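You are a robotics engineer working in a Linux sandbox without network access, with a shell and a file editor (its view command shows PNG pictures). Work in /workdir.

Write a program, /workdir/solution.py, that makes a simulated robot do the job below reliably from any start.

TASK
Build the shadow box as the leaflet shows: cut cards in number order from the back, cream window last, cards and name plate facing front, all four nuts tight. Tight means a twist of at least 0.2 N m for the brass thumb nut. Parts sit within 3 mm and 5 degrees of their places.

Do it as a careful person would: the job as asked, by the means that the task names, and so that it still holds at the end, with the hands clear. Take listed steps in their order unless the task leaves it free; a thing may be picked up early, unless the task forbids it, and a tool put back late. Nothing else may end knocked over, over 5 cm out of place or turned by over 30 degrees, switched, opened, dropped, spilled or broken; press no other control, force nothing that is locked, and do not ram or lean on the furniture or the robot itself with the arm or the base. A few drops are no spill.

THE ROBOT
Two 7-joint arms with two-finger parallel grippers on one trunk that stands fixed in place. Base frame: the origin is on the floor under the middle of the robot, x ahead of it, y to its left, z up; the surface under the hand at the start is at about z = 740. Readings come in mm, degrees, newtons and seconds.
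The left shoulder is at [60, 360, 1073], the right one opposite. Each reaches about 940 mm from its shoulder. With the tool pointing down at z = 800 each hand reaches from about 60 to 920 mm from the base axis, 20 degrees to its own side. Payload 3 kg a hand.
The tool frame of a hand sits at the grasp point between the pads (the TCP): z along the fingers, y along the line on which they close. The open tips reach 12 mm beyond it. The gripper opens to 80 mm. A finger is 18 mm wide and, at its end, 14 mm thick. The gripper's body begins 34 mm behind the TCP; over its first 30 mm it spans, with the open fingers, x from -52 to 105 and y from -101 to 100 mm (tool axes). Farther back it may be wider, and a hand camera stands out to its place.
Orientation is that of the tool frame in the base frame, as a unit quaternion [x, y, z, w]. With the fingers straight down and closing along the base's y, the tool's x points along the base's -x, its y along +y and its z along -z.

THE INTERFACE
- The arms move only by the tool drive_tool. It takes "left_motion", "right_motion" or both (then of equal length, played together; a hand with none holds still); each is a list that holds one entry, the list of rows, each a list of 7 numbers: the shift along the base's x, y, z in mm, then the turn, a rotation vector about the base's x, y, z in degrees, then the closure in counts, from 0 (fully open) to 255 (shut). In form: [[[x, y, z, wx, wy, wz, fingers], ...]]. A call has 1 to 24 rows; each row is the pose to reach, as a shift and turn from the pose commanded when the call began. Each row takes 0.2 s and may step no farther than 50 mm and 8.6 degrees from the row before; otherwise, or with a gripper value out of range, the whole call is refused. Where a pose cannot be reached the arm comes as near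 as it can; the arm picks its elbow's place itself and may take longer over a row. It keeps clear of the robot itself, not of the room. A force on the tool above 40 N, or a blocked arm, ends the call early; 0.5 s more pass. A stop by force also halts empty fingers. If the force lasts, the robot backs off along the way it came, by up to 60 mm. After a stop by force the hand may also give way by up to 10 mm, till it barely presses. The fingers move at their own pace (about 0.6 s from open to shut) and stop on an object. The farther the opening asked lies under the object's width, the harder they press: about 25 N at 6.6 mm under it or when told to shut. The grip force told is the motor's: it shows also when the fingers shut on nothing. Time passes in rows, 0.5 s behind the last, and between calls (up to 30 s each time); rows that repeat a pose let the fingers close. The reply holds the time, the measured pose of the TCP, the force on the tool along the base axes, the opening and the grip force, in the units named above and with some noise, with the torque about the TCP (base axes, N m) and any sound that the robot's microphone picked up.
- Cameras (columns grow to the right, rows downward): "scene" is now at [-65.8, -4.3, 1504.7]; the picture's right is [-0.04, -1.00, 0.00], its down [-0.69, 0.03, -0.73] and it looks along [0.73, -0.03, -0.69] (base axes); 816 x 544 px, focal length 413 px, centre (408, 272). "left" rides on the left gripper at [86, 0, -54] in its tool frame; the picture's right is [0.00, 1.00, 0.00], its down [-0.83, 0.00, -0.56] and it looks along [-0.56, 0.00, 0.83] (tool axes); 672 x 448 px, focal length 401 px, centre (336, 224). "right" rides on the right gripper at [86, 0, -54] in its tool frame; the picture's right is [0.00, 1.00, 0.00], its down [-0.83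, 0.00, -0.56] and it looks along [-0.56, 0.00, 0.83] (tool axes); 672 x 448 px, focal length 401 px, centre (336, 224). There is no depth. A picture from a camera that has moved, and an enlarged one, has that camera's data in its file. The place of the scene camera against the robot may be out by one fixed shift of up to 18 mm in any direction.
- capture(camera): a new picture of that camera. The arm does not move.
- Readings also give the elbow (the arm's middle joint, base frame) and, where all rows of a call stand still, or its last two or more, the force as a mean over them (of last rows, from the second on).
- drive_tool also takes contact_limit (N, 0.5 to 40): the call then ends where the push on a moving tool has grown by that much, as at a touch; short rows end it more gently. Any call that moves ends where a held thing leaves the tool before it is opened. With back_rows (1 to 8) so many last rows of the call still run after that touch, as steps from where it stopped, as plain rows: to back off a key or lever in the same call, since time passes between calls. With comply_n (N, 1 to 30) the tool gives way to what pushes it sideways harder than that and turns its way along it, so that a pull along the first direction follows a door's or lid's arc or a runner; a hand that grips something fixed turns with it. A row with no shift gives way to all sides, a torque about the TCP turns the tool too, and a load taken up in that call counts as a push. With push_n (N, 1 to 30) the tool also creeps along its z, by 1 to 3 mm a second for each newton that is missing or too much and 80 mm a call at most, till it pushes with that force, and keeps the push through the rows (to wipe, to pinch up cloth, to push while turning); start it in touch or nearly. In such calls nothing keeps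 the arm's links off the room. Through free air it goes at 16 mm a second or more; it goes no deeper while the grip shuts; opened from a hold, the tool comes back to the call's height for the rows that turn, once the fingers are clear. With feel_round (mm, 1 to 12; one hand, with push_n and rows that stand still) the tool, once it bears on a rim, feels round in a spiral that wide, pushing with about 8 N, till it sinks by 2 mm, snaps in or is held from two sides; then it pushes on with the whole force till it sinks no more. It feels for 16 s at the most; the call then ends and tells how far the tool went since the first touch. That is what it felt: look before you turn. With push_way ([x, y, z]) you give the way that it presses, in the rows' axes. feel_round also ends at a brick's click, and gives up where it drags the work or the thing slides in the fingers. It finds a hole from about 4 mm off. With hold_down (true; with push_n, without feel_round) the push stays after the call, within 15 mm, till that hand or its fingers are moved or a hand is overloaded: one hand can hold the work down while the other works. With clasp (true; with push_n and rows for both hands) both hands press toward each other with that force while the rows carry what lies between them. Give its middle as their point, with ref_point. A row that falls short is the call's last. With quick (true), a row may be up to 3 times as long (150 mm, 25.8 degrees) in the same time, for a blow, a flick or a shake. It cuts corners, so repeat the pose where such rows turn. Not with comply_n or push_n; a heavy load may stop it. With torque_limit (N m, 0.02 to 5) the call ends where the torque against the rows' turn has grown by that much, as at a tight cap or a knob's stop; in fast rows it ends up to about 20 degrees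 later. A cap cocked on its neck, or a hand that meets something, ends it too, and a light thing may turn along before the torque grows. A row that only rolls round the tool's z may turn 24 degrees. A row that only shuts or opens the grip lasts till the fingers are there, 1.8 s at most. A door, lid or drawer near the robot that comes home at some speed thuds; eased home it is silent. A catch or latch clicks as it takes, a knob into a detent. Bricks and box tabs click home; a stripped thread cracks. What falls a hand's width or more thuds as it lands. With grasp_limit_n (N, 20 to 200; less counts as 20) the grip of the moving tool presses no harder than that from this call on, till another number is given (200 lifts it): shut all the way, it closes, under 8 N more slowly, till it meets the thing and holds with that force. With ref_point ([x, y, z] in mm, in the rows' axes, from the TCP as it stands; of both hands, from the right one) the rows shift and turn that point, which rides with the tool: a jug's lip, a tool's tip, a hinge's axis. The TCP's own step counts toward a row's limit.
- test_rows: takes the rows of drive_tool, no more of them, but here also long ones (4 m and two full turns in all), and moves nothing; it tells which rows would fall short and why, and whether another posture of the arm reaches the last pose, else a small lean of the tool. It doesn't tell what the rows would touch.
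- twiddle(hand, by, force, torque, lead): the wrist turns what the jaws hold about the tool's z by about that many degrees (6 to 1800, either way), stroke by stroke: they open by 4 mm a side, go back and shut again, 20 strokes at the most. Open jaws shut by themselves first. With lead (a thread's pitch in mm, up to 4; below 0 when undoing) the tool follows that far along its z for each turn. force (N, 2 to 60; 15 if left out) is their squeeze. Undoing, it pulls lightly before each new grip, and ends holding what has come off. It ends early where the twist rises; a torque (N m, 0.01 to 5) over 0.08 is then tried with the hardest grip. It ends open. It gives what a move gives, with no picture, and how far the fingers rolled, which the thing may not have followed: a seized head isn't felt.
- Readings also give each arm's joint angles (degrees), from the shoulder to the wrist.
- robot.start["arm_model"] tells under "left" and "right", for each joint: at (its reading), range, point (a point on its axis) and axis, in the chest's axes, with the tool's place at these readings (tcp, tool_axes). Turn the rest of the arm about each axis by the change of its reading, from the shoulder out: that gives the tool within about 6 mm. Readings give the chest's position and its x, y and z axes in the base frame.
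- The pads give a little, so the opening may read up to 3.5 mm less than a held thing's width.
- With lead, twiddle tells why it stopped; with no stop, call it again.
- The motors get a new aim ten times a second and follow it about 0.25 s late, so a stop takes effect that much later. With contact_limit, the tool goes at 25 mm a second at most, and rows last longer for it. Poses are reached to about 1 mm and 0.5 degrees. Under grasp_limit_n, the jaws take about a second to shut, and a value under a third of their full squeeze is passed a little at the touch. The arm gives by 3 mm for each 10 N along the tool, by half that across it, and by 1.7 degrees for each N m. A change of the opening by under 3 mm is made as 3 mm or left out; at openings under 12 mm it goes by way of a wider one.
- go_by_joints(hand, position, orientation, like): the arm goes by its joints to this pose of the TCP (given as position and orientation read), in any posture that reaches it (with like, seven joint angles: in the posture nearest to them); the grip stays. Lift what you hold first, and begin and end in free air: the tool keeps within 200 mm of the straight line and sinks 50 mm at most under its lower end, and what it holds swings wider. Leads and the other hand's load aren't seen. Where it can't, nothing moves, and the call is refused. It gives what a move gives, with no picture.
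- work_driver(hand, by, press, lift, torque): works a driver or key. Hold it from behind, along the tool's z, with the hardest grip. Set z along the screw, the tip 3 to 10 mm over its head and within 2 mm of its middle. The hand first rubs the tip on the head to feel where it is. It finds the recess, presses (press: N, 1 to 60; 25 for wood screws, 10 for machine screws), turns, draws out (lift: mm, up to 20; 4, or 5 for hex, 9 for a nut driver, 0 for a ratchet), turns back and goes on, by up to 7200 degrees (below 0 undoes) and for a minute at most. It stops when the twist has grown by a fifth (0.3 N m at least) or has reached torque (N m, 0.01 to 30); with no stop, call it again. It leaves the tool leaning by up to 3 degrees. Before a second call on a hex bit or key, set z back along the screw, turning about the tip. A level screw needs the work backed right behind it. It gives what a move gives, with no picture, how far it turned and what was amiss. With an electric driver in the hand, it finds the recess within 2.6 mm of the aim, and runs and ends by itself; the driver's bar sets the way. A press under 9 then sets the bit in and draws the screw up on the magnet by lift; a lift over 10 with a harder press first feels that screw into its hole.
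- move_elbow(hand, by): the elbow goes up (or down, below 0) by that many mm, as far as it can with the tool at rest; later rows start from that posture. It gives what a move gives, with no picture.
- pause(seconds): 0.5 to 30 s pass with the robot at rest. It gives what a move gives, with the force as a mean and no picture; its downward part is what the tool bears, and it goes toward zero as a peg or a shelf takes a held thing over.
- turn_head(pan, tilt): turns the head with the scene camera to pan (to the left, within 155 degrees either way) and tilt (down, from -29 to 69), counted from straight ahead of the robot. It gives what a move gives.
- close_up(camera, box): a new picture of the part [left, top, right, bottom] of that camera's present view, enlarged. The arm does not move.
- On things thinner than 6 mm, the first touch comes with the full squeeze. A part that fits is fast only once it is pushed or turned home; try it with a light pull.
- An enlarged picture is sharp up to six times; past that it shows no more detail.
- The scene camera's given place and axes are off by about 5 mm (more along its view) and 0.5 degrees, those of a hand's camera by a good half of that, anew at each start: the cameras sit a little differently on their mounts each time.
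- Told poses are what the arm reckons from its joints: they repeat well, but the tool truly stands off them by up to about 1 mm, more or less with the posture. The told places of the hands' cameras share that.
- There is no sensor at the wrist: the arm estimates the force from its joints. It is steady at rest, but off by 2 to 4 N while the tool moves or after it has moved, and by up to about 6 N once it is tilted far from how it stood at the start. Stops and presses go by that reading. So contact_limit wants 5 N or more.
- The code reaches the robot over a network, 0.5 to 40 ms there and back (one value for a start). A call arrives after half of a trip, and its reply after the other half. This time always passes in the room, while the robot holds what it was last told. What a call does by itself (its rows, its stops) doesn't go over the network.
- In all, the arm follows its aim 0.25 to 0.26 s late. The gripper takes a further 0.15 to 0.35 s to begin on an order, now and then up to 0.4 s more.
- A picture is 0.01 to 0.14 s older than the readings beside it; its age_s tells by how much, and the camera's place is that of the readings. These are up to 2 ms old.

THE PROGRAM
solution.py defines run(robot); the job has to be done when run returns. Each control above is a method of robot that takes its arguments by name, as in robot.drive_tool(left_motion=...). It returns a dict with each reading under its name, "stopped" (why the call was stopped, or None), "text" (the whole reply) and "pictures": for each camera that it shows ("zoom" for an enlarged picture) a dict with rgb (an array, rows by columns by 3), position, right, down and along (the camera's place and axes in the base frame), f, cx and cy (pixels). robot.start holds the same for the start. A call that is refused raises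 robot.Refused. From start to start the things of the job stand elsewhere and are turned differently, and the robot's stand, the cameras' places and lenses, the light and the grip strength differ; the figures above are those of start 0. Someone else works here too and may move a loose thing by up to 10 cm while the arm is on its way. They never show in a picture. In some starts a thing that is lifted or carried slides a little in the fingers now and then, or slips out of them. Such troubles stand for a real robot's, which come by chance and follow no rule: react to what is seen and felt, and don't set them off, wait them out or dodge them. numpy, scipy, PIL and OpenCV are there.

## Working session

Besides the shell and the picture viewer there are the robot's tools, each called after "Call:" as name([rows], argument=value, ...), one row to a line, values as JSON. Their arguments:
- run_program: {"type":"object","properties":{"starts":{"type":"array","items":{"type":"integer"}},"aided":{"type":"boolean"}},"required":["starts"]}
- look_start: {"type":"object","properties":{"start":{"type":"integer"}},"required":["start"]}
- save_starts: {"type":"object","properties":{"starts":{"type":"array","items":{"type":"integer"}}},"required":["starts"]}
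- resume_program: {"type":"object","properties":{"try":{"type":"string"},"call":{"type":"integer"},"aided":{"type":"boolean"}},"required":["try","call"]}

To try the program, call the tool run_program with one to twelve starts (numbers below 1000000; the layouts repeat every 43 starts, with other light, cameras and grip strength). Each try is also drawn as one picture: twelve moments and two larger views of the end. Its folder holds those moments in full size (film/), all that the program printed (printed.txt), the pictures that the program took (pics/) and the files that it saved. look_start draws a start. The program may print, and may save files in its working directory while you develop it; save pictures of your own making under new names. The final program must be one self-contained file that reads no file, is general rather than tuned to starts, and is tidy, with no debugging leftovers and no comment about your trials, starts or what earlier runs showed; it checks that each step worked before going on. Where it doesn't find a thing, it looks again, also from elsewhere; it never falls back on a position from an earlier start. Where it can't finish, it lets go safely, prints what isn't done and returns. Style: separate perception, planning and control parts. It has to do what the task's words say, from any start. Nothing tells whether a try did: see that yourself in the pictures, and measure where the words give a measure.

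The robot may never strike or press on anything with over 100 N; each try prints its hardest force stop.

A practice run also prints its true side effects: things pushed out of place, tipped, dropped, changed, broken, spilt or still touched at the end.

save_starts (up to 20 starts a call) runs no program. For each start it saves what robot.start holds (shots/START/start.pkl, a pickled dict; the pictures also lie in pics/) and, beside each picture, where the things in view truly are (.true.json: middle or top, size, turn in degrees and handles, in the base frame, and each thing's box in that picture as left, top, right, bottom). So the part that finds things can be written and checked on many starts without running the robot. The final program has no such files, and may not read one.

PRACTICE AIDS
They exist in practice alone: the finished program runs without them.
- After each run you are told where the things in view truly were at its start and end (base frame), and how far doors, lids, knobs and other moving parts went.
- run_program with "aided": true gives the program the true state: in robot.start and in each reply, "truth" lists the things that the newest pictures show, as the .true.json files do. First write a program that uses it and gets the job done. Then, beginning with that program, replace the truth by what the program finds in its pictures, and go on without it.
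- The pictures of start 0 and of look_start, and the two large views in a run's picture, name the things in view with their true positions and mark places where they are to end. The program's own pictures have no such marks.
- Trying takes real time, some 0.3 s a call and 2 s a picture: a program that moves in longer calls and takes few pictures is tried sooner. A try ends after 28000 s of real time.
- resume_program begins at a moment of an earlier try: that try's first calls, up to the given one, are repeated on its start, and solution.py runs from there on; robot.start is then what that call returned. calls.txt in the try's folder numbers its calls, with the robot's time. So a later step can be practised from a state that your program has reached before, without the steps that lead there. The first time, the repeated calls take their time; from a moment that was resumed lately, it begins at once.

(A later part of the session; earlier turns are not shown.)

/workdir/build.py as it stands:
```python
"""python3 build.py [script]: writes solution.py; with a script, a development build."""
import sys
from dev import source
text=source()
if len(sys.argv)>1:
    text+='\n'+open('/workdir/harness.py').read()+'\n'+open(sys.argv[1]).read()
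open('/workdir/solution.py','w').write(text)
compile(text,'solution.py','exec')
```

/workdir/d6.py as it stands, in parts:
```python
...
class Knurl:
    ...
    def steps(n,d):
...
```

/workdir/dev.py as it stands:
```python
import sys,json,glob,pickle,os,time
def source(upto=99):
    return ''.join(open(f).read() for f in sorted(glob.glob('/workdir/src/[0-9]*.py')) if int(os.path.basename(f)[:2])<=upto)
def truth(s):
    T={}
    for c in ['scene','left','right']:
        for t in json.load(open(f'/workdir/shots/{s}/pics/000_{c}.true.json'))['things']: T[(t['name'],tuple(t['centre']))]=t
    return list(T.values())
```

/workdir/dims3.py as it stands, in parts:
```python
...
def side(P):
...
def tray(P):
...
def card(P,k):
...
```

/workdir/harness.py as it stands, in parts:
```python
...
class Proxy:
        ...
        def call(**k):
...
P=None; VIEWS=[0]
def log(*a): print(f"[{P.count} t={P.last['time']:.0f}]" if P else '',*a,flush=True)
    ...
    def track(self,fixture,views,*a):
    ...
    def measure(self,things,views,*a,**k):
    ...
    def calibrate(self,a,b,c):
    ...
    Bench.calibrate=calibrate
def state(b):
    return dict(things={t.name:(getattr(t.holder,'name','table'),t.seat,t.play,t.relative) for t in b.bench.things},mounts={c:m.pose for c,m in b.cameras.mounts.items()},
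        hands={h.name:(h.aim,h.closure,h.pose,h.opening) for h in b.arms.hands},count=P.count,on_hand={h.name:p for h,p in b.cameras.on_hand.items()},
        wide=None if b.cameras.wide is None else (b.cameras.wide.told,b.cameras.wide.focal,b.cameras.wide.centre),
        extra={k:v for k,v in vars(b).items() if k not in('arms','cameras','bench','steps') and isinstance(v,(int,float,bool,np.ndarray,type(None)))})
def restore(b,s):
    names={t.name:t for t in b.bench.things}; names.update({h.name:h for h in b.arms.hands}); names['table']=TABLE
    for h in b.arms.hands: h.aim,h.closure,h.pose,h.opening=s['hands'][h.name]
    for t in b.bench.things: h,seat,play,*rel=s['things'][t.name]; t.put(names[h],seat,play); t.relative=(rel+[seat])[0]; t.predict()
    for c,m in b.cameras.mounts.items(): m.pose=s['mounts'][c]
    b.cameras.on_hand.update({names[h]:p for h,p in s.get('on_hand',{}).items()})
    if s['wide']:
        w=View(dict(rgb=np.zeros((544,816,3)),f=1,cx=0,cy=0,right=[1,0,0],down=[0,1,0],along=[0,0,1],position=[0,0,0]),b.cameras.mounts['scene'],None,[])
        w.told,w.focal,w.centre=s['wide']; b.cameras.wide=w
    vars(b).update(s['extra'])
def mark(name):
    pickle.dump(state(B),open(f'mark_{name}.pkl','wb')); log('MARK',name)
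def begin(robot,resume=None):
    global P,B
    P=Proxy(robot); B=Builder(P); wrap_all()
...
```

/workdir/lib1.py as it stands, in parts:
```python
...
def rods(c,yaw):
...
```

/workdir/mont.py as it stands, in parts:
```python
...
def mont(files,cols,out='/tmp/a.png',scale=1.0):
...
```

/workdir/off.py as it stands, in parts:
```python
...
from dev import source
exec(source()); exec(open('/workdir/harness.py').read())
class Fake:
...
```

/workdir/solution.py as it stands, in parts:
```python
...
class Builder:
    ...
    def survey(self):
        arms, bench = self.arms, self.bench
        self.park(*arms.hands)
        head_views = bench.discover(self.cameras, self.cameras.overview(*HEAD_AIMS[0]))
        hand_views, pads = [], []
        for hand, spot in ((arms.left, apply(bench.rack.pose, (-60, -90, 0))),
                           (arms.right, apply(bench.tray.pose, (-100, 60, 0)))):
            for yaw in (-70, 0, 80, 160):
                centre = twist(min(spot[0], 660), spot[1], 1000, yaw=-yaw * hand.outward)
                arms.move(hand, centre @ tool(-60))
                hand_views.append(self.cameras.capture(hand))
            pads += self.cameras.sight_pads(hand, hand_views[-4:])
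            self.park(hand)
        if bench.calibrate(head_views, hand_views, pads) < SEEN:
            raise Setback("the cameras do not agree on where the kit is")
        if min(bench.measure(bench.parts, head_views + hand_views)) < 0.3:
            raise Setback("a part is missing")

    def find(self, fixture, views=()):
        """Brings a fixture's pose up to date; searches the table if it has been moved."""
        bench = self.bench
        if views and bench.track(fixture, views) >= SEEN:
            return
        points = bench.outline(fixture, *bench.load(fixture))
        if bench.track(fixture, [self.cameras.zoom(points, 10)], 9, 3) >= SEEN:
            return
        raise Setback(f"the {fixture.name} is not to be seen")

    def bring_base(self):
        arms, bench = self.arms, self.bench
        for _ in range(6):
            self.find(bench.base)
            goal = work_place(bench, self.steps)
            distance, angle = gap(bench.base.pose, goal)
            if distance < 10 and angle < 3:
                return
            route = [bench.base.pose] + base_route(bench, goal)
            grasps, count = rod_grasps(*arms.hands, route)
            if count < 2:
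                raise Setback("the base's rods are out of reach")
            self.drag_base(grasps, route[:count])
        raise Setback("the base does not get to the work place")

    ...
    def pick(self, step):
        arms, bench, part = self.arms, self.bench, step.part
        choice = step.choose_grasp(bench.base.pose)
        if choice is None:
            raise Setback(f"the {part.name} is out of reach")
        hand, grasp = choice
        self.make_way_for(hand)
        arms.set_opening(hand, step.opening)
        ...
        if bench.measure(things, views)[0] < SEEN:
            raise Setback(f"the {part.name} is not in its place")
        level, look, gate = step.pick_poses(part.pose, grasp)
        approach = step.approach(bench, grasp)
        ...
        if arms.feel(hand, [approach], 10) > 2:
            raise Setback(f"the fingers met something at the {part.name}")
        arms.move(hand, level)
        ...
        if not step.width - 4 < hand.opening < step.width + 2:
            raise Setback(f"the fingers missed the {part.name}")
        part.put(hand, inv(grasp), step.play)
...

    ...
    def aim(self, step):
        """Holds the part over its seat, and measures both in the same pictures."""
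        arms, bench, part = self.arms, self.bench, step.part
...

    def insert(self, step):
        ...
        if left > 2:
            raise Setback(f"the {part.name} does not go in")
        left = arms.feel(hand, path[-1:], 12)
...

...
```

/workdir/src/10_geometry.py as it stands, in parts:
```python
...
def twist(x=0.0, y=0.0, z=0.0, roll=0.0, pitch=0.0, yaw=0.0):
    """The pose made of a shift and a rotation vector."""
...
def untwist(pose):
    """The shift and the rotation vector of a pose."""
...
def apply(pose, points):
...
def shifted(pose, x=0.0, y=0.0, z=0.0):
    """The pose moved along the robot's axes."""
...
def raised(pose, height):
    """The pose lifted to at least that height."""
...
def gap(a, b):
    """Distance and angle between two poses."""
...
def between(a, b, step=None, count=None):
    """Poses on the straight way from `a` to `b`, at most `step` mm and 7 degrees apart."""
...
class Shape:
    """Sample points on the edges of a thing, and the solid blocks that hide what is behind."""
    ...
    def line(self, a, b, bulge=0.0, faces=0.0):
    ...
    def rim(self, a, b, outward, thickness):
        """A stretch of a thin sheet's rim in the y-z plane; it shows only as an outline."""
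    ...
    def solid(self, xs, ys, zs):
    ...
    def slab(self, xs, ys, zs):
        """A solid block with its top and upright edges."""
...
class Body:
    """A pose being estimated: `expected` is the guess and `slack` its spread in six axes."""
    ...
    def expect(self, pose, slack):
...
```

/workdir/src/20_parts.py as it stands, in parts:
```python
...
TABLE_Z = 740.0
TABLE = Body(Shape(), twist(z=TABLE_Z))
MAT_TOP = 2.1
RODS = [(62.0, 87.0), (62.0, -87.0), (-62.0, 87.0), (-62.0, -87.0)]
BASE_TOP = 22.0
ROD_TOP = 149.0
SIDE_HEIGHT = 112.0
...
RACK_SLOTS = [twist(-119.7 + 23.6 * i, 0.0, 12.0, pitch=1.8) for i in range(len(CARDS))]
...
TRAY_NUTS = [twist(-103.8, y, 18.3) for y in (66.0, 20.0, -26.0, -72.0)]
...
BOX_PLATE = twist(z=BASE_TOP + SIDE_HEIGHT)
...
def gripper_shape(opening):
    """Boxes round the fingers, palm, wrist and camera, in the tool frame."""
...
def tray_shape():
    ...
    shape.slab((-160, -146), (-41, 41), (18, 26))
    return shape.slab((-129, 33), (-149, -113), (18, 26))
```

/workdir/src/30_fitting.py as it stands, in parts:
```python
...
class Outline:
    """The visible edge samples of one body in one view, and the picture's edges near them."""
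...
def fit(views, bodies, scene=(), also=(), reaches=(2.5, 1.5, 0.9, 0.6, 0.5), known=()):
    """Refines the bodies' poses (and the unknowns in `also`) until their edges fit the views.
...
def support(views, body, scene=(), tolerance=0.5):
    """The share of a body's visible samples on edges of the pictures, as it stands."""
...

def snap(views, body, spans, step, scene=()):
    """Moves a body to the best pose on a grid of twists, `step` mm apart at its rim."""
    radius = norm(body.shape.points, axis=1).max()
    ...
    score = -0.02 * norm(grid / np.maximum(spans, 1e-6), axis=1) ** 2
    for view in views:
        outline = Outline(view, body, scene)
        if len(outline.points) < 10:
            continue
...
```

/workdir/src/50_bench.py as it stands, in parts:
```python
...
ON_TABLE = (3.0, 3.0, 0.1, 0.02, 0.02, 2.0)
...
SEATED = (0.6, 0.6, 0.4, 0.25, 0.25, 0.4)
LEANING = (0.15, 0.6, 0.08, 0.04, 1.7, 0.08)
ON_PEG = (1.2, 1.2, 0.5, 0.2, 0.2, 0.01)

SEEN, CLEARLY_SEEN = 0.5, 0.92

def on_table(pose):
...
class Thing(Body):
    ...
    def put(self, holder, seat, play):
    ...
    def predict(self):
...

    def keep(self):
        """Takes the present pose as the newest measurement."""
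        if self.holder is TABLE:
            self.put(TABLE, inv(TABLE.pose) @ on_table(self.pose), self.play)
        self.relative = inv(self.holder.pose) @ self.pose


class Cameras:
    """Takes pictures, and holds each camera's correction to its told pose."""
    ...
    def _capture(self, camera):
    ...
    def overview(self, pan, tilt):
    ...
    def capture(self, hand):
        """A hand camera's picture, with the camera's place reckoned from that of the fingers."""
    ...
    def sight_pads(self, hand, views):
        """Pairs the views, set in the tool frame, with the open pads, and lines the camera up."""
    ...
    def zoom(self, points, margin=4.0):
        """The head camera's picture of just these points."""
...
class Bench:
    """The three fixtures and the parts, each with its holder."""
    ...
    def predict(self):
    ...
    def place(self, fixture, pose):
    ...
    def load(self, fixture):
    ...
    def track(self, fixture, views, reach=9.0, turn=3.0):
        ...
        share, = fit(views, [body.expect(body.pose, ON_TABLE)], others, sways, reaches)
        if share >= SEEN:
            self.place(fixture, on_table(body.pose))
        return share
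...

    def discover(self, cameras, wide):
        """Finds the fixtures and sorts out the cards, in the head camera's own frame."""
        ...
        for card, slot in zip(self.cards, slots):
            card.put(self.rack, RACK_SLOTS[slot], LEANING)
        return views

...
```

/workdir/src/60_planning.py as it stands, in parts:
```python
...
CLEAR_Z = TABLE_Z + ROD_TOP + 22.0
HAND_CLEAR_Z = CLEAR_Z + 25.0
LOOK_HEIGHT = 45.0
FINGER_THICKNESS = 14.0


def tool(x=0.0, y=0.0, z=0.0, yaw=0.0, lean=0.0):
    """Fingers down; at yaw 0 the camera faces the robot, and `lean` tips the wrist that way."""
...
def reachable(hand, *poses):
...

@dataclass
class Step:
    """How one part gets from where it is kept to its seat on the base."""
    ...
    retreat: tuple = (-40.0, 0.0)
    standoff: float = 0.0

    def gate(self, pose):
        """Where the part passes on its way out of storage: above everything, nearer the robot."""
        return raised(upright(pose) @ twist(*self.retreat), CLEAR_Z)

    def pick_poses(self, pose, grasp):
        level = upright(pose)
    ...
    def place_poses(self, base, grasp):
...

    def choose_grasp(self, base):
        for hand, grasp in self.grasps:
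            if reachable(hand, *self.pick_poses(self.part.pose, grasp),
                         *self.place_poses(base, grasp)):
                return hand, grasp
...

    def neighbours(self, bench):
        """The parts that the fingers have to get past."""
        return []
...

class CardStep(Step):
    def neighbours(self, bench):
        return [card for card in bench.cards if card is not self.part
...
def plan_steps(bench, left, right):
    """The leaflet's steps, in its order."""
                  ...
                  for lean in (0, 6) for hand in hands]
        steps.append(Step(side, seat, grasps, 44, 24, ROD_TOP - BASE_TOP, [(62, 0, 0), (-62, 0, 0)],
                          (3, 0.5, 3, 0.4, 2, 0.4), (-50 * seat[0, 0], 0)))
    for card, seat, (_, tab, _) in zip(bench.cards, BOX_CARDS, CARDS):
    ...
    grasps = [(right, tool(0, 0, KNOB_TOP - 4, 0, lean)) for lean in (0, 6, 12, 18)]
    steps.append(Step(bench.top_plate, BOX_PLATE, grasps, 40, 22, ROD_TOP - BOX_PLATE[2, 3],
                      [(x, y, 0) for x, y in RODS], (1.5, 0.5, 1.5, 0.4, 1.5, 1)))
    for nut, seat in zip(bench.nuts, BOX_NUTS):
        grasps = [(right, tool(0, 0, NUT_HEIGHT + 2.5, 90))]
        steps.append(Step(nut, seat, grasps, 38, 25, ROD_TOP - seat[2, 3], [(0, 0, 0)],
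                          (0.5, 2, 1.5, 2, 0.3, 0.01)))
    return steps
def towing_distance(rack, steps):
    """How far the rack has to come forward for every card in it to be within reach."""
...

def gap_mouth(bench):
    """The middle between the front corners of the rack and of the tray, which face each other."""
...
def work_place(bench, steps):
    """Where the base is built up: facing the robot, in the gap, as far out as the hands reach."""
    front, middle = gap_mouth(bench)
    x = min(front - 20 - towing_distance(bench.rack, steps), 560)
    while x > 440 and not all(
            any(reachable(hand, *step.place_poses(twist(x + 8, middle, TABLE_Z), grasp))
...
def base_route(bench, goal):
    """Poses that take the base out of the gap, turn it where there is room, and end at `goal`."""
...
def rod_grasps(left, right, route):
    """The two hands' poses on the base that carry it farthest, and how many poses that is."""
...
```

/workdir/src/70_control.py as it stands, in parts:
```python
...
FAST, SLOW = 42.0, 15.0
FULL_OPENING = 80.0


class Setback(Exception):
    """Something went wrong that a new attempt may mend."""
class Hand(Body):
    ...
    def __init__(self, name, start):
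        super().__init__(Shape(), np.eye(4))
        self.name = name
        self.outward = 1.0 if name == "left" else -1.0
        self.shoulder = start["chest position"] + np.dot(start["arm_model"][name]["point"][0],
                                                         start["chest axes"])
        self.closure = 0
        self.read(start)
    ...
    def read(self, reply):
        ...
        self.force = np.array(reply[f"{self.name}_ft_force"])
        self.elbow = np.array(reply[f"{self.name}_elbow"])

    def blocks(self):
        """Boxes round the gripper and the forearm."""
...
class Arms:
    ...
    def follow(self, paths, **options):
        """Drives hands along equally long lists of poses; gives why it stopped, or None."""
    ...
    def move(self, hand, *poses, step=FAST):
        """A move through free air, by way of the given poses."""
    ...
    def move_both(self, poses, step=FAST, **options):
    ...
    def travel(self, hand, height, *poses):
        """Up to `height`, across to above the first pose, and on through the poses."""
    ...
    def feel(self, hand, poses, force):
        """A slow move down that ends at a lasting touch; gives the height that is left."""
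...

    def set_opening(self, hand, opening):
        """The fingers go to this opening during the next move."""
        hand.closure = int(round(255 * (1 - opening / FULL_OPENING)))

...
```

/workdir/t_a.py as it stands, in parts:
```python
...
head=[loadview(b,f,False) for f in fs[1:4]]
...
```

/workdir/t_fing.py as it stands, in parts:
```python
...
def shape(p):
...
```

View /tmp/a.png

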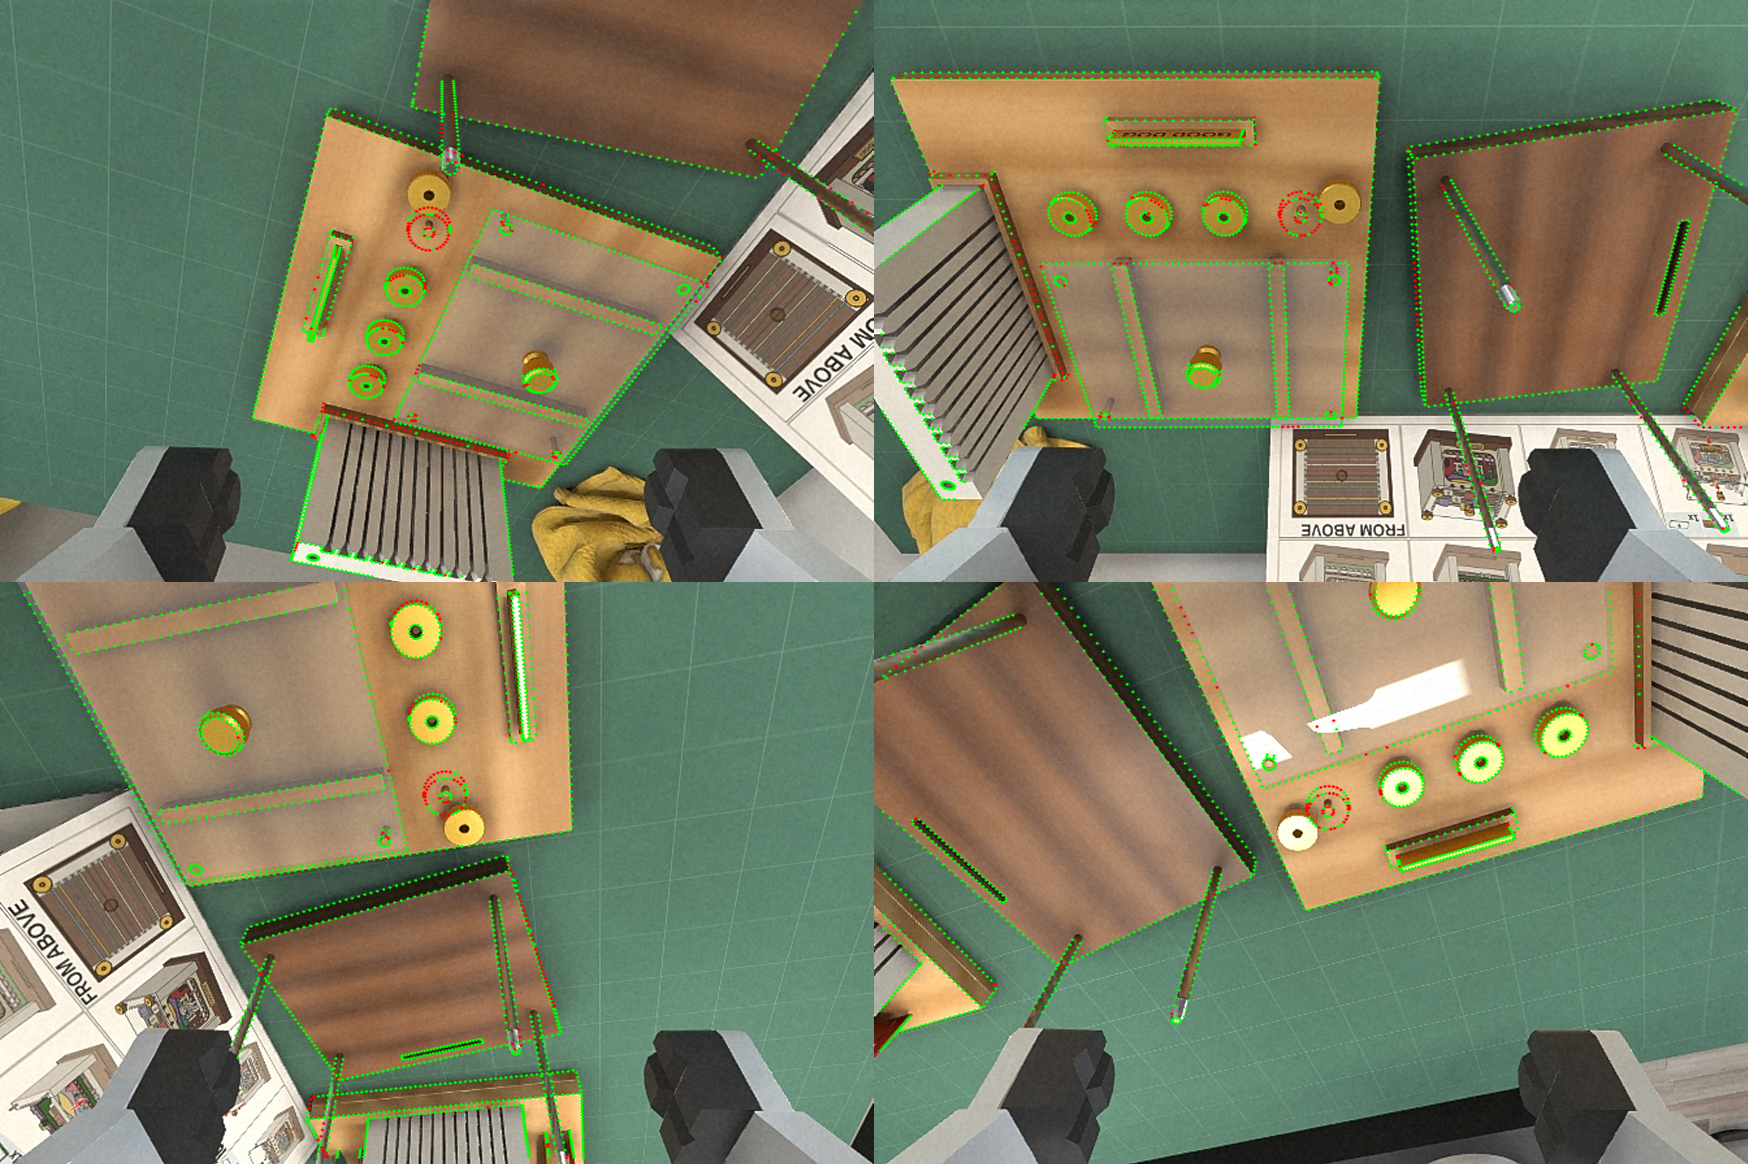

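```bash
cd /workdir; cat >> t_a.py <<'E'
for top in (26,28,30,32):
  for y1 in (-111,-113,-115,-117):
    for x0,x1 in ((-129,33),):
        s=Shape(2).line((x0,y1,top),(x1,y1,top)); s2=Shape(2).line((x0,y1,18),(x1,y1,18)); 
        print(top,y1,[round(support(head+hand,Body(q,B.tray.pose),[B.sides[1]],0.3),2) for q in (s,s2)])
E
python3 t_a.py
```

```text
0.8381618381618382
[0.92 0.98 0.94 0.92 0.92 0.93 0.93 0.7  0.82 0.92 0.92 0.87 0.97 0.93 0.89 0.36 0.9  0.91 0.93]
26 -111 [np.float64(0.66), np.float64(0.36)]
26 -113 [np.float64(0.31), np.float64(0.04)]
26 -115 [np.float64(0.44), np.float64(0.87)]
26 -117 [np.float64(0.35), np.float64(0.45)]
28 -111 [np.float64(0.51), np.float64(0.36)]
28 -113 [np.float64(0.15), np.float64(0.04)]
28 -115 [np.float64(0.6), np.float64(0.87)]
28 -117 [np.float64(0.38), np.float64(0.45)]
30 -111 [np.float64(0.4), np.float64(0.36)]
30 -113 [np.float64(0.99), np.float64(0.04)]
30 -115 [np.float64(0.38), np.float64(0.87)]
30 -117 [np.float64(0.89), np.float64(0.45)]
32 -111 [np.float64(0.85), np.float64(0.36)]
32 -113 [np.float64(0.32), np.float64(0.04)]
32 -115 [np.float64(0.61), np.float64(0.87)]
32 -117 [np.float64(0.5), np.float64(0.45)]
```

```bash
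cd /workdir; cat > ed.py <<'E'
def sub(f,a,b,n=1):
    f='/workdir/'+f; s=open(f).read(); assert s.count(a)>=1,(f,a); assert n==0 or s.count(a)==1,('many',f,a); open(f,'w').write(s.replace(a,b))
E
python3 - <<'E'
from ed import sub
sub('src/20_parts.py','return shape.slab((-129, 33), (-149, -113), (18, 26))','return shape.solid((-129, 33), (-149, -113), (18, 30))')
sub('src/30_fitting.py','''def snap(views, body, spans, step, scene=()):
    """Moves a body to the best pose on a grid of twists, `step` mm apart at its rim."""''','''def snap(views, body, spans, step, scene=(), taken=()):
    """Moves a body to the best pose on a grid of twists, `step` mm apart at its rim.

    Places near the points in `taken` are ruled out.
    """''')
sub('src/30_fitting.py','''    for view in views:
        outline = Outline(view, body, scene)
        if len(outline.points) < 10:''','''    for point in taken:
        score -= 10 * (norm(apply(body.pose, grid[:, :3]) - point, axis=1) < radius)
    for view in views:
        outline = Outline(view, body, scene)
        if len(outline.points) < 10:''')
sub('src/50_bench.py','''ON_PEG = (1.2, 1.2, 0.5, 0.2, 0.2, 0.01)
''','''ON_PEG = (1.2, 1.2, 0.5, 0.2, 0.2, 0.01)
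JUST_PLACED = (0.6, 0.6, 1.5, 0.4, 0.4, 0.4)
''')
sub('src/50_bench.py','''    def discover(self, cameras, wide):''','''    def search_nut(self, nut, views):
        """Looks for a loose nut on the tray and on the mat round it; gives how well it fits."""
        others = [thing for thing in self.things if thing is not nut]
        taken = [other.pose[:3, 3] for other in self.nuts if other is not nut]
        found = []
        for holder, level in ((self.tray, TRAY_NUTS[0][2, 3]), (TABLE, MAT_TOP)):
            body = Body(nut.shape, twist(*nut.pose[:2, 3], TABLE_Z + level))
            snap(views, body, (120, 120, 0, 0, 0, 0), 1.5, (), taken)
            share, = fit(views, [body.expect(body.pose, ON_PEG)], others)
            found.append((share, holder, inv(holder.pose) @ body.pose))
        share, holder, seat = max(found, key=lambda entry: entry[0])
        if share >= SEEN:
            nut.put(holder, seat, ON_PEG)
        return share

    def discover(self, cameras, wide):''')
sub('src/60_planning.py','''    standoff: float = 0.0

''','''    standoff: float = 0.0
    on_rods = False

    def __post_init__(self):
        self.hand = self.grasps[0][0]

''')
sub('src/60_planning.py','''    def choose_grasp(self, base):
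        for hand, grasp in self.grasps:
            if reachable(hand, *self.pick_poses(self.part.pose, grasp),
                         *self.place_poses(base, grasp)):''','''    def choose_grasp(self, bench):
        """The best grasp that reaches both the part and its seat, or None."""
        for hand, grasp in self.grasps:
            if reachable(hand, *self.pick_poses(self.part.pose, grasp),
                         *self.place_poses(bench.base.pose, grasp)):''')
sub('src/60_planning.py','''    def neighbours(self, bench):
        """The parts that the fingers have to get past."""''','''    def target(self, bench):
        """The pose that the part is to end in."""
        return bench.base.pose @ self.seat

    def holds(self, opening):
        return self.width - 4 < opening < self.width + 2

    def neighbours(self, bench):
        """The parts that the fingers have to get past."""''')
sub('src/60_planning.py','''class CardStep(Step):
    def neighbours''','''class RodStep(Step):
    """A stiff part that slides down the rods."""

    on_rods = True


class NutStep(Step):
    def choose_grasp(self, bench):
        """A nut is round, so it counts as turned the way that leaves the gripper most room."""
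        nut, (_, grasp) = self.part, self.grasps[0]
        others = bench.outline(*[thing for thing in bench.things if thing is not nut])
        others = others[others[:, 2] > nut.pose[2, 3] + 1]
        poses = [twist(*nut.pose[:3, 3], yaw=yaw) for yaw in sorted(range(-75, 91, 15), key=abs)]
        best = max(poses, key=lambda pose: min(clearance(pose @ grasp, self.opening, others), 2))
        nut.put(nut.holder, inv(nut.holder.pose) @ best, nut.play)
        return super().choose_grasp(bench)

    def way_in(self, target):
        return [shifted(target, z=self.entry + 3)]


class CardStep(Step):
    def target(self, bench):
        """Midway between the sides, which have some play on their rods."""
        pose = super().target(bench)
        grooves = [apply(inv(pose) @ side.pose, (0, -9, SIDE_HEIGHT)) for side in bench.sides]
        return pose @ twist(y=np.mean(grooves, axis=0)[1])

    def neighbours''')
sub('src/60_planning.py','''@dataclass
class Step:''','''def clearance(pose, opening, points):
    """How far the nearest of the points is from the gripper in this pose."""
    local = apply(inv(pose), points)
    return min(np.maximum(low - local, local - high).max(axis=1).min()
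               for _, (low, high) in gripper_shape(opening).blocks)


@dataclass
class Step:''')
sub('src/60_planning.py','''        steps.append(Step(side, seat, grasps, 44, 24, ROD_TOP - BASE_TOP, [(62, 0, 0), (-62, 0, 0)],
                          (3, 0.5, 3, 0.4, 2, 0.4), (-50 * seat[0, 0], 0)))''','''        steps.append(RodStep(side, seat, grasps, 44, 24, ROD_TOP - BASE_TOP,
                             [(62, 0, 0), (-62, 0, 0)], (3, 0.5, 3, 0.4, 2, 0.4),
                             (-50 * seat[0, 0], 0)))''')
sub('src/60_planning.py','''    steps.append(Step(bench.top_plate, BOX_PLATE, grasps, 40, 22, ROD_TOP - BOX_PLATE[2, 3],
                      [(x, y, 0) for x, y in RODS], (1.5, 0.5, 1.5, 0.4, 1.5, 1)))''','''    steps.append(RodStep(bench.top_plate, BOX_PLATE, grasps, 40, 22, ROD_TOP - BOX_PLATE[2, 3],
                         [(x, y, 0) for x, y in RODS], (1.5, 0.5, 1.5, 0.4, 1.5, 1)))''')
sub('src/60_planning.py','''        steps.append(Step(nut, seat, grasps, 38, 25, ROD_TOP - seat[2, 3], [(0, 0, 0)],
                          (0.5, 2, 1.5, 2, 0.3, 0.01)))''','''        steps.append(NutStep(nut, seat, grasps, 38, 25, ROD_TOP - seat[2, 3], [(0, 0, 0)],
                             (0.5, 2, 1.5, 2, 0.3, 0.01), (-0.0, 0)))''')
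sub('src/60_planning.py','(-0.0, 0)','(0, 0)')
sub('src/60_planning.py','''FINGER_THICKNESS = 14.0
''','''FINGER_THICKNESS = 14.0
THREAD_PITCH = 1.0
THREAD_LENGTH = 6.0
''')
sub('src/60_planning.py','''def gap_mouth(bench):''','''# The open fingers in the rack's empty pocket, to pull it, and before its front, to push it.
RACK_PULL = tool(-18.5, -117.3, 28.7, 90, 25)
RACK_PUSH = tool(-148.0, -22.0, 19.0)
RACK_PLAY = 6.0


def gap_mouth(bench):''')
sub('src/60_planning.py','''    x = min(front - 20 - towing_distance(bench.rack, steps), 560)
''','''    towing = towing_distance(bench.rack, steps)
    x = min(front - (towing + 85 if towing else 45), 560)
''')

sub('src/70_control.py','''        self.elbow = np.array(reply[f"{self.name}_elbow"])
''','''        self.elbow = np.array(reply[f"{self.name}_elbow"])
        self.roll = reply[f"{self.name}_joint angles"][-1]
''')
sub('src/70_control.py','''    def set_opening(self, hand, opening):''','''    def feel_round(self, hand):
        """Presses down lightly in a small spiral, so that a part that has caught slips on."""
        still = [[[0, 0, 0, 0, 0, 0, hand.closure]] * 2]
        self.call("drive_tool", **{f"{hand.name}_motion": still}, push_n=10, feel_round=2)
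        hand.aim = hand.pose

    def roll(self, hand, angle, **options):
        """Turns the hand clockwise about its own axis; gives why it stopped, or None."""
        count = math.ceil(abs(angle) / 20)
        for first in range(0, count, 8):
            path = [hand.aim @ twist(yaw=angle * (i + 1) / count)
                    for i in range(min(8, count - first))]
            stopped = self.follow({hand: path}, **options)
            if stopped:
                return stopped
        return None

    def twiddle(self, hand, angle, opening):
        """Runs a nut down its thread and leaves the fingers open; gives whether the twist rose."""
        reply = self.call("twiddle", hand=hand.name, by=angle, lead=THREAD_PITCH, torque=0.22)
        hand.aim = hand.pose
        self.set_opening(hand, opening)
        return "twist" in (reply["stopped"] or "")

    def set_opening(self, hand, opening):''')
E
cat > src/80_job.py <<'E'
# ======================================================================================
# The job
# ======================================================================================

HEAD_AIMS = [(-8, 43), (-20, 40), (5, 46)]
ATTEMPTS = 5


class Builder:
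    def __init__(self, robot):
        self.arms = Arms(robot)
        self.head_aims = itertools.cycle(HEAD_AIMS)
        self.start_afresh()

    def start_afresh(self):
        self.cameras = Cameras(self.arms)
        self.bench = Bench()
        self.steps = plan_steps(self.bench, *self.arms.hands)
        self.rack_place = None

    # ---- The whole job -------------------------------------------------------------

    def build(self):
        self.persist(self.survey)
        self.persist(self.bring_base)
        for step in self.steps:
            self.persist(self.install, step)
        self.persist(self.return_rack)
        self.persist(self.inspect)

    def persist(self, action, *arguments):
        for attempt in range(1, ATTEMPTS + 1):
            try:
                return action(*arguments)
            except Setback as setback:
                if attempt == ATTEMPTS:
                    raise
                print(f"Trying again: {setback}.")
                self.back_off()

    def back_off(self):
        """Lifts the hands straight up; fingers that hold nothing open first."""
        arms = self.arms
        for hand in arms.hands:
            held = [step for step in self.steps if step.part.holder is hand]
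            if held and not held[0].holds(hand.opening):
                held.pop().part.lose()
            if held:
                part = held[0].part
                part.predict()
                height = hand.aim[2, 3] + CLEAR_Z - part.pose[2, 3]
            else:
                height = HAND_CLEAR_Z
                if hand.closure == SHUT:
                    arms.grip({hand: min(hand.opening + 10, FULL_OPENING)})
            arms.follow({hand: between(hand.aim, raised(hand.aim, height), SLOW)})

    def park(self, *hands):
        for hand in hands:
            home = tool(380, 500 * hand.outward, 1000)
            if gap(hand.aim, home)[0] > 5:
                self.arms.travel(hand, HAND_CLEAR_Z, home)

    def make_way_for(self, hand):
        self.park(*[other for other in self.arms.hands if other is not hand])

    # ---- Looking -------------------------------------------------------------------

    def look_round(self, hand, spot, yaws):
        """Pictures of a spot on the table from above, from several sides."""
        views = []
        for yaw in yaws:
            centre = twist(min(spot[0], 660), spot[1], 1000, yaw=-yaw * hand.outward)
            self.arms.move(hand, centre @ tool(-60))
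            views.append(self.cameras.capture(hand))
        self.park(hand)
        return views

    def survey(self):
        """Finds the kit and lines the three cameras up with the arms."""
        self.start_afresh()
        arms, bench, cameras = self.arms, self.bench, self.cameras
        arms.grip({hand: FULL_OPENING for hand in arms.hands})
        self.park(*arms.hands)
        head_views = bench.discover(cameras, cameras.overview(*next(self.head_aims)))
        hand_views, pads = [], []
        for hand, spot in ((arms.left, apply(bench.rack.pose, (-60, -90, 0))),
                           (arms.right, apply(bench.tray.pose, (-100, 60, 0)))):
            hand_views += self.look_round(hand, spot, (-70, 0, 80, 160))
            pads += cameras.sight_pads(hand, hand_views[-4:])
        if bench.calibrate(head_views, hand_views, pads) < SEEN:
            raise Setback("the cameras do not agree on where the kit is")
        views = head_views + hand_views
        for part, share in zip(bench.parts, bench.measure(bench.parts, views)):
            if part in bench.nuts and share < CLEARLY_SEEN:
                share = max(share, bench.search_nut(part, views, share))
            if share < SEEN:
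                raise Setback(f"the {part.name} is not to be seen")
        self.rack_place = bench.rack.pose

    def find(self, fixture, views=()):
        """Brings a fixture's pose up to date, and searches for it if it has been moved."""
        bench = self.bench

        def seen_near(reach, turn):
            points = bench.outline(fixture, *bench.load(fixture))
            view = self.cameras.zoom(points, 0.5 * reach + 5)
            return bench.track(fixture, [view], reach, turn) >= SEEN

        if views and bench.track(fixture, views) >= SEEN or seen_near(9, 3):
            return
        self.park(*[hand for hand in self.arms.hands if not bench.load(hand)])
        if not (seen_near(9, 3) or seen_near(120, 40)):
            raise Setback(f"the {fixture.name} is not to be seen")
        raise Setback(f"the {fixture.name} had to be searched for")

    def sight(self, step, hand, things, margin=12.0):
        """Measures a part and the things round it, from the hand and from the head."""
        bench = self.bench
        bench.predict()
        views = [self.cameras.zoom(bench.outline(step.part), margin), self.cameras.capture(hand)]
        fixture = next(thing for thing in things if thing in bench.fixtures)
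        shares = bench.measure([step.part] + things, views)
        if shares[0] < SEEN or shares[1 + things.index(fixture)] < SEEN:
            self.find(fixture, views)
            shares = bench.measure([step.part] + things, views)
        return shares[0] >= SEEN

    def references(self):
        return [self.bench.base] + [side for side in self.bench.sides
                                    if side.holder is self.bench.base]

    def search(self, step):
        """Looks for a part that is not where it was thought to be."""
        bench, part, hand = self.bench, step.part, step.hand
        self.park(*self.arms.hands)
        spot = part.pose[:3, 3]
        views = [self.cameras.zoom([spot], 70)] + self.look_round(hand, spot, (0, 80))
        part.lost = False
        for holder, seat, play in (part.store, (bench.base, step.seat, JUST_PLACED)):
            part.put(holder, seat, play)
            if bench.measure([part], views)[0] >= SEEN:
                return
        part.put(TABLE, inv(TABLE.pose) @ twist(*spot), ON_PEG)
        if part in bench.nuts and bench.search_nut(part, views) >= SEEN:
            return
        part.lost = True
        raise Setback(f"the {part.name} is not to be found")

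    # ---- Moving the base and the rack ----------------------------------------------

    def bring_base(self):
        """Drags the base by two of its rods to where both hands reach all of it."""
        arms, bench = self.arms, self.bench
        for _ in range(6):
            self.find(bench.base)
            goal = work_place(bench, self.steps)
            distance, angle = gap(bench.base.pose, goal)
            if distance < 10 and angle < 3:
                return
            route = [bench.base.pose] + base_route(bench, goal)
            grasps, count = rod_grasps(*arms.hands, route)
            if count < 2:
                raise Setback("the base's rods are out of reach")
            self.drag_base(grasps, route[:count])
        raise Setback("the base does not get to the work place")

    def drag_base(self, grasps, route):
        arms, base = self.arms, self.bench.base
        for hand in grasps:
            arms.set_opening(hand, 40)
        arms.move_both({hand: shifted(base.pose @ grasp, z=70) for hand, grasp in grasps.items()})
        self.find(base, [self.cameras.capture(hand) for hand in grasps])
        if gap(base.pose, route[0])[0] > 4:
            return
        arms.move_both({hand: base.pose @ grasp for hand, grasp in grasps.items()}, SLOW)
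        arms.grip({hand: 0 for hand in grasps})
        if all(2 < hand.opening < 8 for hand in grasps):
            arms.follow({hand: [pose @ grasp for pose in route] for hand, grasp in grasps.items()})
            self.bench.place(base, arms.left.pose @ inv(grasps[arms.left]))
        arms.grip({hand: 40 for hand in grasps})
        arms.move_both({hand: shifted(hand.aim, z=100) for hand in grasps})

    def shove_rack(self, hands, grasp, goal, slack):
        """Sets the open fingers against the rack and slides it to `goal`."""
        arms, bench, rack = self.arms, self.bench, self.bench.rack
        start, end = rack.pose, goal @ twist(slack) @ grasp
        hands = [hand for hand in hands if reachable(hand, shifted(start @ grasp, z=140), end)]
        if not hands:
            raise Setback("the rack is out of reach")
        hand = hands[0]
        self.make_way_for(hand)
        arms.set_opening(hand, FULL_OPENING)
        arms.travel(hand, HAND_CLEAR_Z, shifted(start @ grasp, z=140))
        self.find(rack, [self.cameras.capture(hand)])
        if gap(rack.pose, start)[0] > 4:
            raise Setback("the rack has moved")
        arms.move(hand, shifted(rack.pose @ grasp, z=25), step=SLOW)
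        if arms.feel(hand, [rack.pose @ grasp], 10) > 3:
            raise Setback("the fingers met something at the rack")
        arms.follow({hand: between(hand.aim, end, 6.0)})
        bench.place(rack, on_table(hand.pose @ inv(grasp) @ twist(-slack)))
        arms.move(hand, rack.pose @ twist(0.5 * slack) @ grasp)
        arms.move(hand, shifted(hand.aim, z=140), step=SLOW)
        self.park(hand)
        self.find(rack)

    def tow_rack(self):
        """Pulls the rack forward by its empty pocket, until all its cards are within reach."""
        arms, rack = self.arms, self.bench.rack
        distance = towing_distance(rack, self.steps)
        if distance:
            goal = twist(*apply(rack.pose, (-distance - 5, 0, 0)), yaw=2)
            self.shove_rack((arms.right, arms.left), RACK_PULL, goal, -RACK_PLAY)

    def return_rack(self):
        rack = self.bench.rack
        self.find(rack)
        if self.towed and gap(rack.pose, self.rack_place)[0] > 15:
            self.shove_rack(self.arms.hands, RACK_PUSH, self.rack_place, RACK_PLAY)
            if gap(rack.pose, self.rack_place)[0] > 25:
                raise Setback("the rack is not back in its place")

    # ---- One part ------------------------------------------------------------------

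    def install(self, step):
        part = step.part
        if part.lost:
            self.search(step)
        if part.holder is not self.bench.base or not self.in_place(step):
            if part.holder is not step.hand:
                self.pick(step)
            self.aim(step)
            self.insert(step)
            self.let_go(step)

    def in_place(self, step):
        distance, angle = gap(step.part.relative, step.seat)
        return distance < 2.5 and angle < 4

    def pick(self, step):
        arms, bench, part = self.arms, self.bench, step.part
        if step.choose_grasp(bench) is None and part in bench.cards:
            self.towed = True
            self.tow_rack()
        choice = step.choose_grasp(bench)
        if choice is None:
            raise Setback(f"the {part.name} is out of reach")
        step.hand, grasp = hand, _ = choice
        self.make_way_for(hand)
        arms.set_opening(hand, step.opening)
        level, look, gate = step.pick_poses(part.pose, grasp)
        arms.travel(hand, HAND_CLEAR_Z, shifted(gate, z=HAND_CLEAR_Z - gate[2, 3]), look)
        fixture = bench.tray if part.holder is TABLE else part.holder
        if not self.sight(step, hand, [fixture] + step.neighbours(bench)):
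            part.lost = True
            raise Setback(f"the {part.name} is not in its place")
        level, look, gate = step.pick_poses(part.pose, grasp)
        approach = step.approach(bench, grasp)
        arms.move(hand, shifted(approach, z=22), step=SLOW)
        if arms.feel(hand, [approach], 10) > 2:
            raise Setback(f"the fingers met something at the {part.name}")
        arms.move(hand, level)
        arms.grip({hand: 0})
        if not step.holds(hand.opening):
            arms.grip({hand: step.opening})
            raise Setback(f"the fingers missed the {part.name}")
        on_base = part.holder is bench.base
        part.put(hand, inv(grasp), step.play)
        arms.move(hand, shifted(level, z=3), shifted(level, z=24), step=8)
        arms.move(hand, raised(shifted(level, z=step.entry + 10), 0) if on_base else gate)

    def aim(self, step):
        """Holds the part over its seat, and measures both in the same pictures."""
        arms, bench, part, hand = self.arms, self.bench, step.part, step.hand
        hover = shifted(step.target(bench), z=step.entry + 10)
        way_in = raised(hover @ twist(-step.standoff), CLEAR_Z)
        arms.travel(hand, 0, way_in @ inv(part.relative), hover @ inv(part.relative))
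        if not step.holds(hand.opening):
            raise Setback(f"the {part.name} has left the fingers")
        bench.predict()
        leads = apply(step.target(bench), step.leads)
        points = np.vstack([bench.outline(part), leads + (0, 0, step.entry - 15)])
        views = [self.cameras.zoom(points), self.cameras.capture(hand)]
        self.find(bench.base, views)
        if bench.measure([part] + self.references(), views)[0] < SEEN:
            raise Setback(f"the {part.name} is not to be seen in the fingers")

    def insert(self, step):
        arms, part, hand = self.arms, step.part, step.hand
        target = step.target(self.bench)
        path = step.way_in(target) + [target]
        arms.move(hand, path[0] @ inv(part.relative), step=SLOW)
        part.predict()
        miss = (apply(path[0], step.leads) - apply(part.pose, step.leads)).mean(axis=0)
        path = [shifted(pose, *np.round(miss[:2])) @ inv(part.relative) for pose in path]
        if part in self.bench.nuts:
            self.screw_down(step, path[-1])
            return
        for poses, force in ((path[:-1], 7), (path[-1:], 10)):
            left = arms.feel(hand, poses, force)
            if left > 1.5 and step.on_rods:
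                arms.feel_round(hand)
                path[-1][:2, 3] = hand.pose[:2, 3]
                left = hand.pose[2, 3] - poses[-1][2, 3]
            if left > 2:
                raise Setback(f"the {part.name} does not go in")

    def screw_down(self, step, seated):
        arms, hand = self.arms, step.hand
        if arms.feel(hand, [shifted(seated, z=THREAD_LENGTH - 2)], 5) > 7.5:
            raise Setback(f"the {step.part.name} does not go onto its rod")
        roll = hand.roll
        step.part.put(self.bench.base, step.seat, JUST_PLACED)
        if not any(arms.twiddle(hand, angle, step.opening) for angle in self.TURNS):
            print("no stop")
        arms.roll(hand, roll - hand.roll)

    TURNS = (1800, 480, 360, 360)
    towed = False

    def let_go(self, step):
        """Opens the fingers, rises and checks that the part sits in its place."""
        arms, bench, part, hand = self.arms, self.bench, step.part, step.hand
        arms.grip({hand: step.opening})
        part.put(bench.base, step.seat, JUST_PLACED)
        arms.move(hand, shifted(hand.aim, z=LOOK_HEIGHT), step=SLOW)
        if not self.sight(step, hand, self.references(), 4):
            part.lost = True
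            raise Setback(f"the {part.name} is not in its seat")
        if not self.in_place(step):
            raise Setback(f"the {part.name} is not home")
        part.put(bench.base, part.relative, SEATED)

    def inspect(self):
        self.park(*self.arms.hands)
        self.find(self.bench.base)


def run(robot):
    builder = Builder(robot)
    try:
        builder.build()
    except Setback as setback:
        print(f"Not done: {setback}.")
E
python3 - <<'E'
from ed import sub
sub('src/50_bench.py','''        self.name = name
        self.put(holder, seat, play)
''','''        self.name = name
        self.store = holder, seat, play
        self.lost = False
        self.put(holder, seat, play)
''')
sub('src/50_bench.py','''    def keep(self):''','''    def lose(self):
        """Notes that the thing has left its holder, somewhere near its last pose."""
        self.lost = True
        self.put(TABLE, inv(TABLE.pose) @ self.pose, self.play)

    def keep(self):''')
sub('src/50_bench.py','''        if self.holder is TABLE:
            self.put(TABLE, inv(TABLE.pose) @ on_table(self.pose), self.play)
''','''        if self.play is ON_TABLE:
            self.put(TABLE, inv(TABLE.pose) @ on_table(self.pose), self.play)
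''')
sub('src/50_bench.py','''            card.put(self.rack, RACK_SLOTS[slot], LEANING)
''','''            card.store = self.rack, RACK_SLOTS[slot], LEANING
            card.put(*card.store)
''')
sub('src/50_bench.py','''    def search_nut(self, nut, views):''','''    def search_nut(self, nut, views, least=0.0):''')
sub('src/50_bench.py','''        if share >= SEEN:
            nut.put(holder, seat, ON_PEG)''','''        if share >= max(SEEN, least + 0.04):
            nut.put(holder, seat, ON_PEG)''')
sub('src/70_control.py','''FULL_OPENING = 80.0
''','''FULL_OPENING = 80.0
SHUT = 255
''')
sub('src/70_control.py','int(round(255 * (1','int(round(SHUT * (1')
# harness
sub('harness.py','''def state(b):
    return dict(things={t.name:(getattr(t.holder,'name','table'),t.seat,t.play,t.relative) for t in b.bench.things},''','''    def logged(cls,name,show):
        f=getattr(cls,name)
        def g(self,*a,**k):
            r=f(self,*a,**k); log(name,show(self,r,*a,**k)); return r
        setattr(cls,name,g)
    logged(Arms,'feel',lambda s,r,h,p,f:f'limit {f} left {r:.1f} force {h.force} at {h.pose[:3,3]}')
    logged(Arms,'feel_round',lambda s,r,h:f'force {h.force} at {h.pose[:3,3]}')
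    logged(Arms,'twiddle',lambda s,r,h,*a:f'{a} {r} force {h.force} at {h.pose[:3,3]} roll {h.roll}')
    logged(Bench,'search_nut',lambda s,r,n,*a:f'{n.name} {r:.2f} {untwist(n.relative)}')
    _g=Arms.grip
    def grip(self,o):
        _g(self,o)
        if min(o.values())==0: log('grip',[(h.opening,P.last[h.name+'_gripper_force']) for h in o])
    Arms.grip=grip
    _p=Builder.persist
    def persist(self,action,*a):
        name=action.__name__+''.join(f'{self.steps.index(x)}' for x in a); log('=====',name,*[x.part.name for x in a])
        _p(self,action,*a); mark(name)
    Builder.persist=persist
    _b=Builder.back_off
    def back_off(self):
        log('SETBACK',sys.exc_info()[1]); 
        if B.cameras.wide is not None: B.cameras._capture('scene')
        _b(self)
    Builder.back_off=back_off
Step.__eq__=object.__eq__
def state(b):
    return dict(stores={t.name:t.store[1] for t in b.bench.things},lost={t.name:t.lost for t in b.bench.things},shand=[s.hand.name for s in b.steps],
        things={t.name:(getattr(t.holder,'name','table'),t.seat,t.play,t.relative) for t in b.bench.things},''')
sub('harness.py','''    vars(b).update(s['extra'])''','''    vars(b).update(s['extra'])
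    for f in b.bench.fixtures: f.play=ON_TABLE
    if 'stores' in s:
        for t in b.bench.things: t.store=t.store[0],s['stores'][t.name],t.store[2]; t.lost=s['lost'][t.name]
        for st,h in zip(b.steps,s['shand']): st.hand=names[h]''')
E
cat > full.py <<'E'
def run(robot):
    b=begin(robot)
    try: b.build()
    except Setback as s: log('GAVE UP',s); P.capture(camera='scene')
    except Exception: traceback.print_exc(file=sys.stdout)
E
cat > t_b.py <<'E'
exec(open('t_a.py').read().split('mont([')[0])
t=time.time(); print(B.search_nut(B.nuts[0],head+hand,0.36),time.time()-t,untwist(B.nuts[0].relative),B.nuts[0].holder is B.tray)
print(B.search_nut(B.nuts[1],head+hand,0.9),untwist(B.nuts[1].relative))
print(untwist(work_place(B,b.steps)))
B.place(B.base,work_place(B,b.steps))
for s in b.steps[:15]: s.part.put(B.base,s.seat,SEATED)
for s in b.steps[15:]: print(s.choose_grasp(B) is not None,untwist(s.part.pose))
E
python3 t_b.py
```

```text
0.8371628371628371
[0.92 0.99 0.94 0.92 0.92 0.92 0.93 0.7  0.83 0.92 0.92 0.87 0.97 0.93 0.89 0.36 0.9  0.9  0.93]
0.8832997987927566 1.4698290824890137 [-111.9    89.07   18.23    0.08    0.09    0.02] True
0.89749430523918 [-103.98   20.04   18.32    0.      0.11   -0.  ]
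[ 488.11 -189.83  740.      0.      0.      0.  ]
True [ 601.21 -349.04  758.23    0.      0.      0.  ]
True [ 609.1  -418.07  758.32    0.      0.      0.  ]
True [ 609.13 -464.08  758.32    0.      0.      0.  ]
True [ 609.12 -510.09  758.36    0.      0.      0.  ]
```

```bash
cd /workdir; python3 build.py full.py
```

```text
(no output)
```

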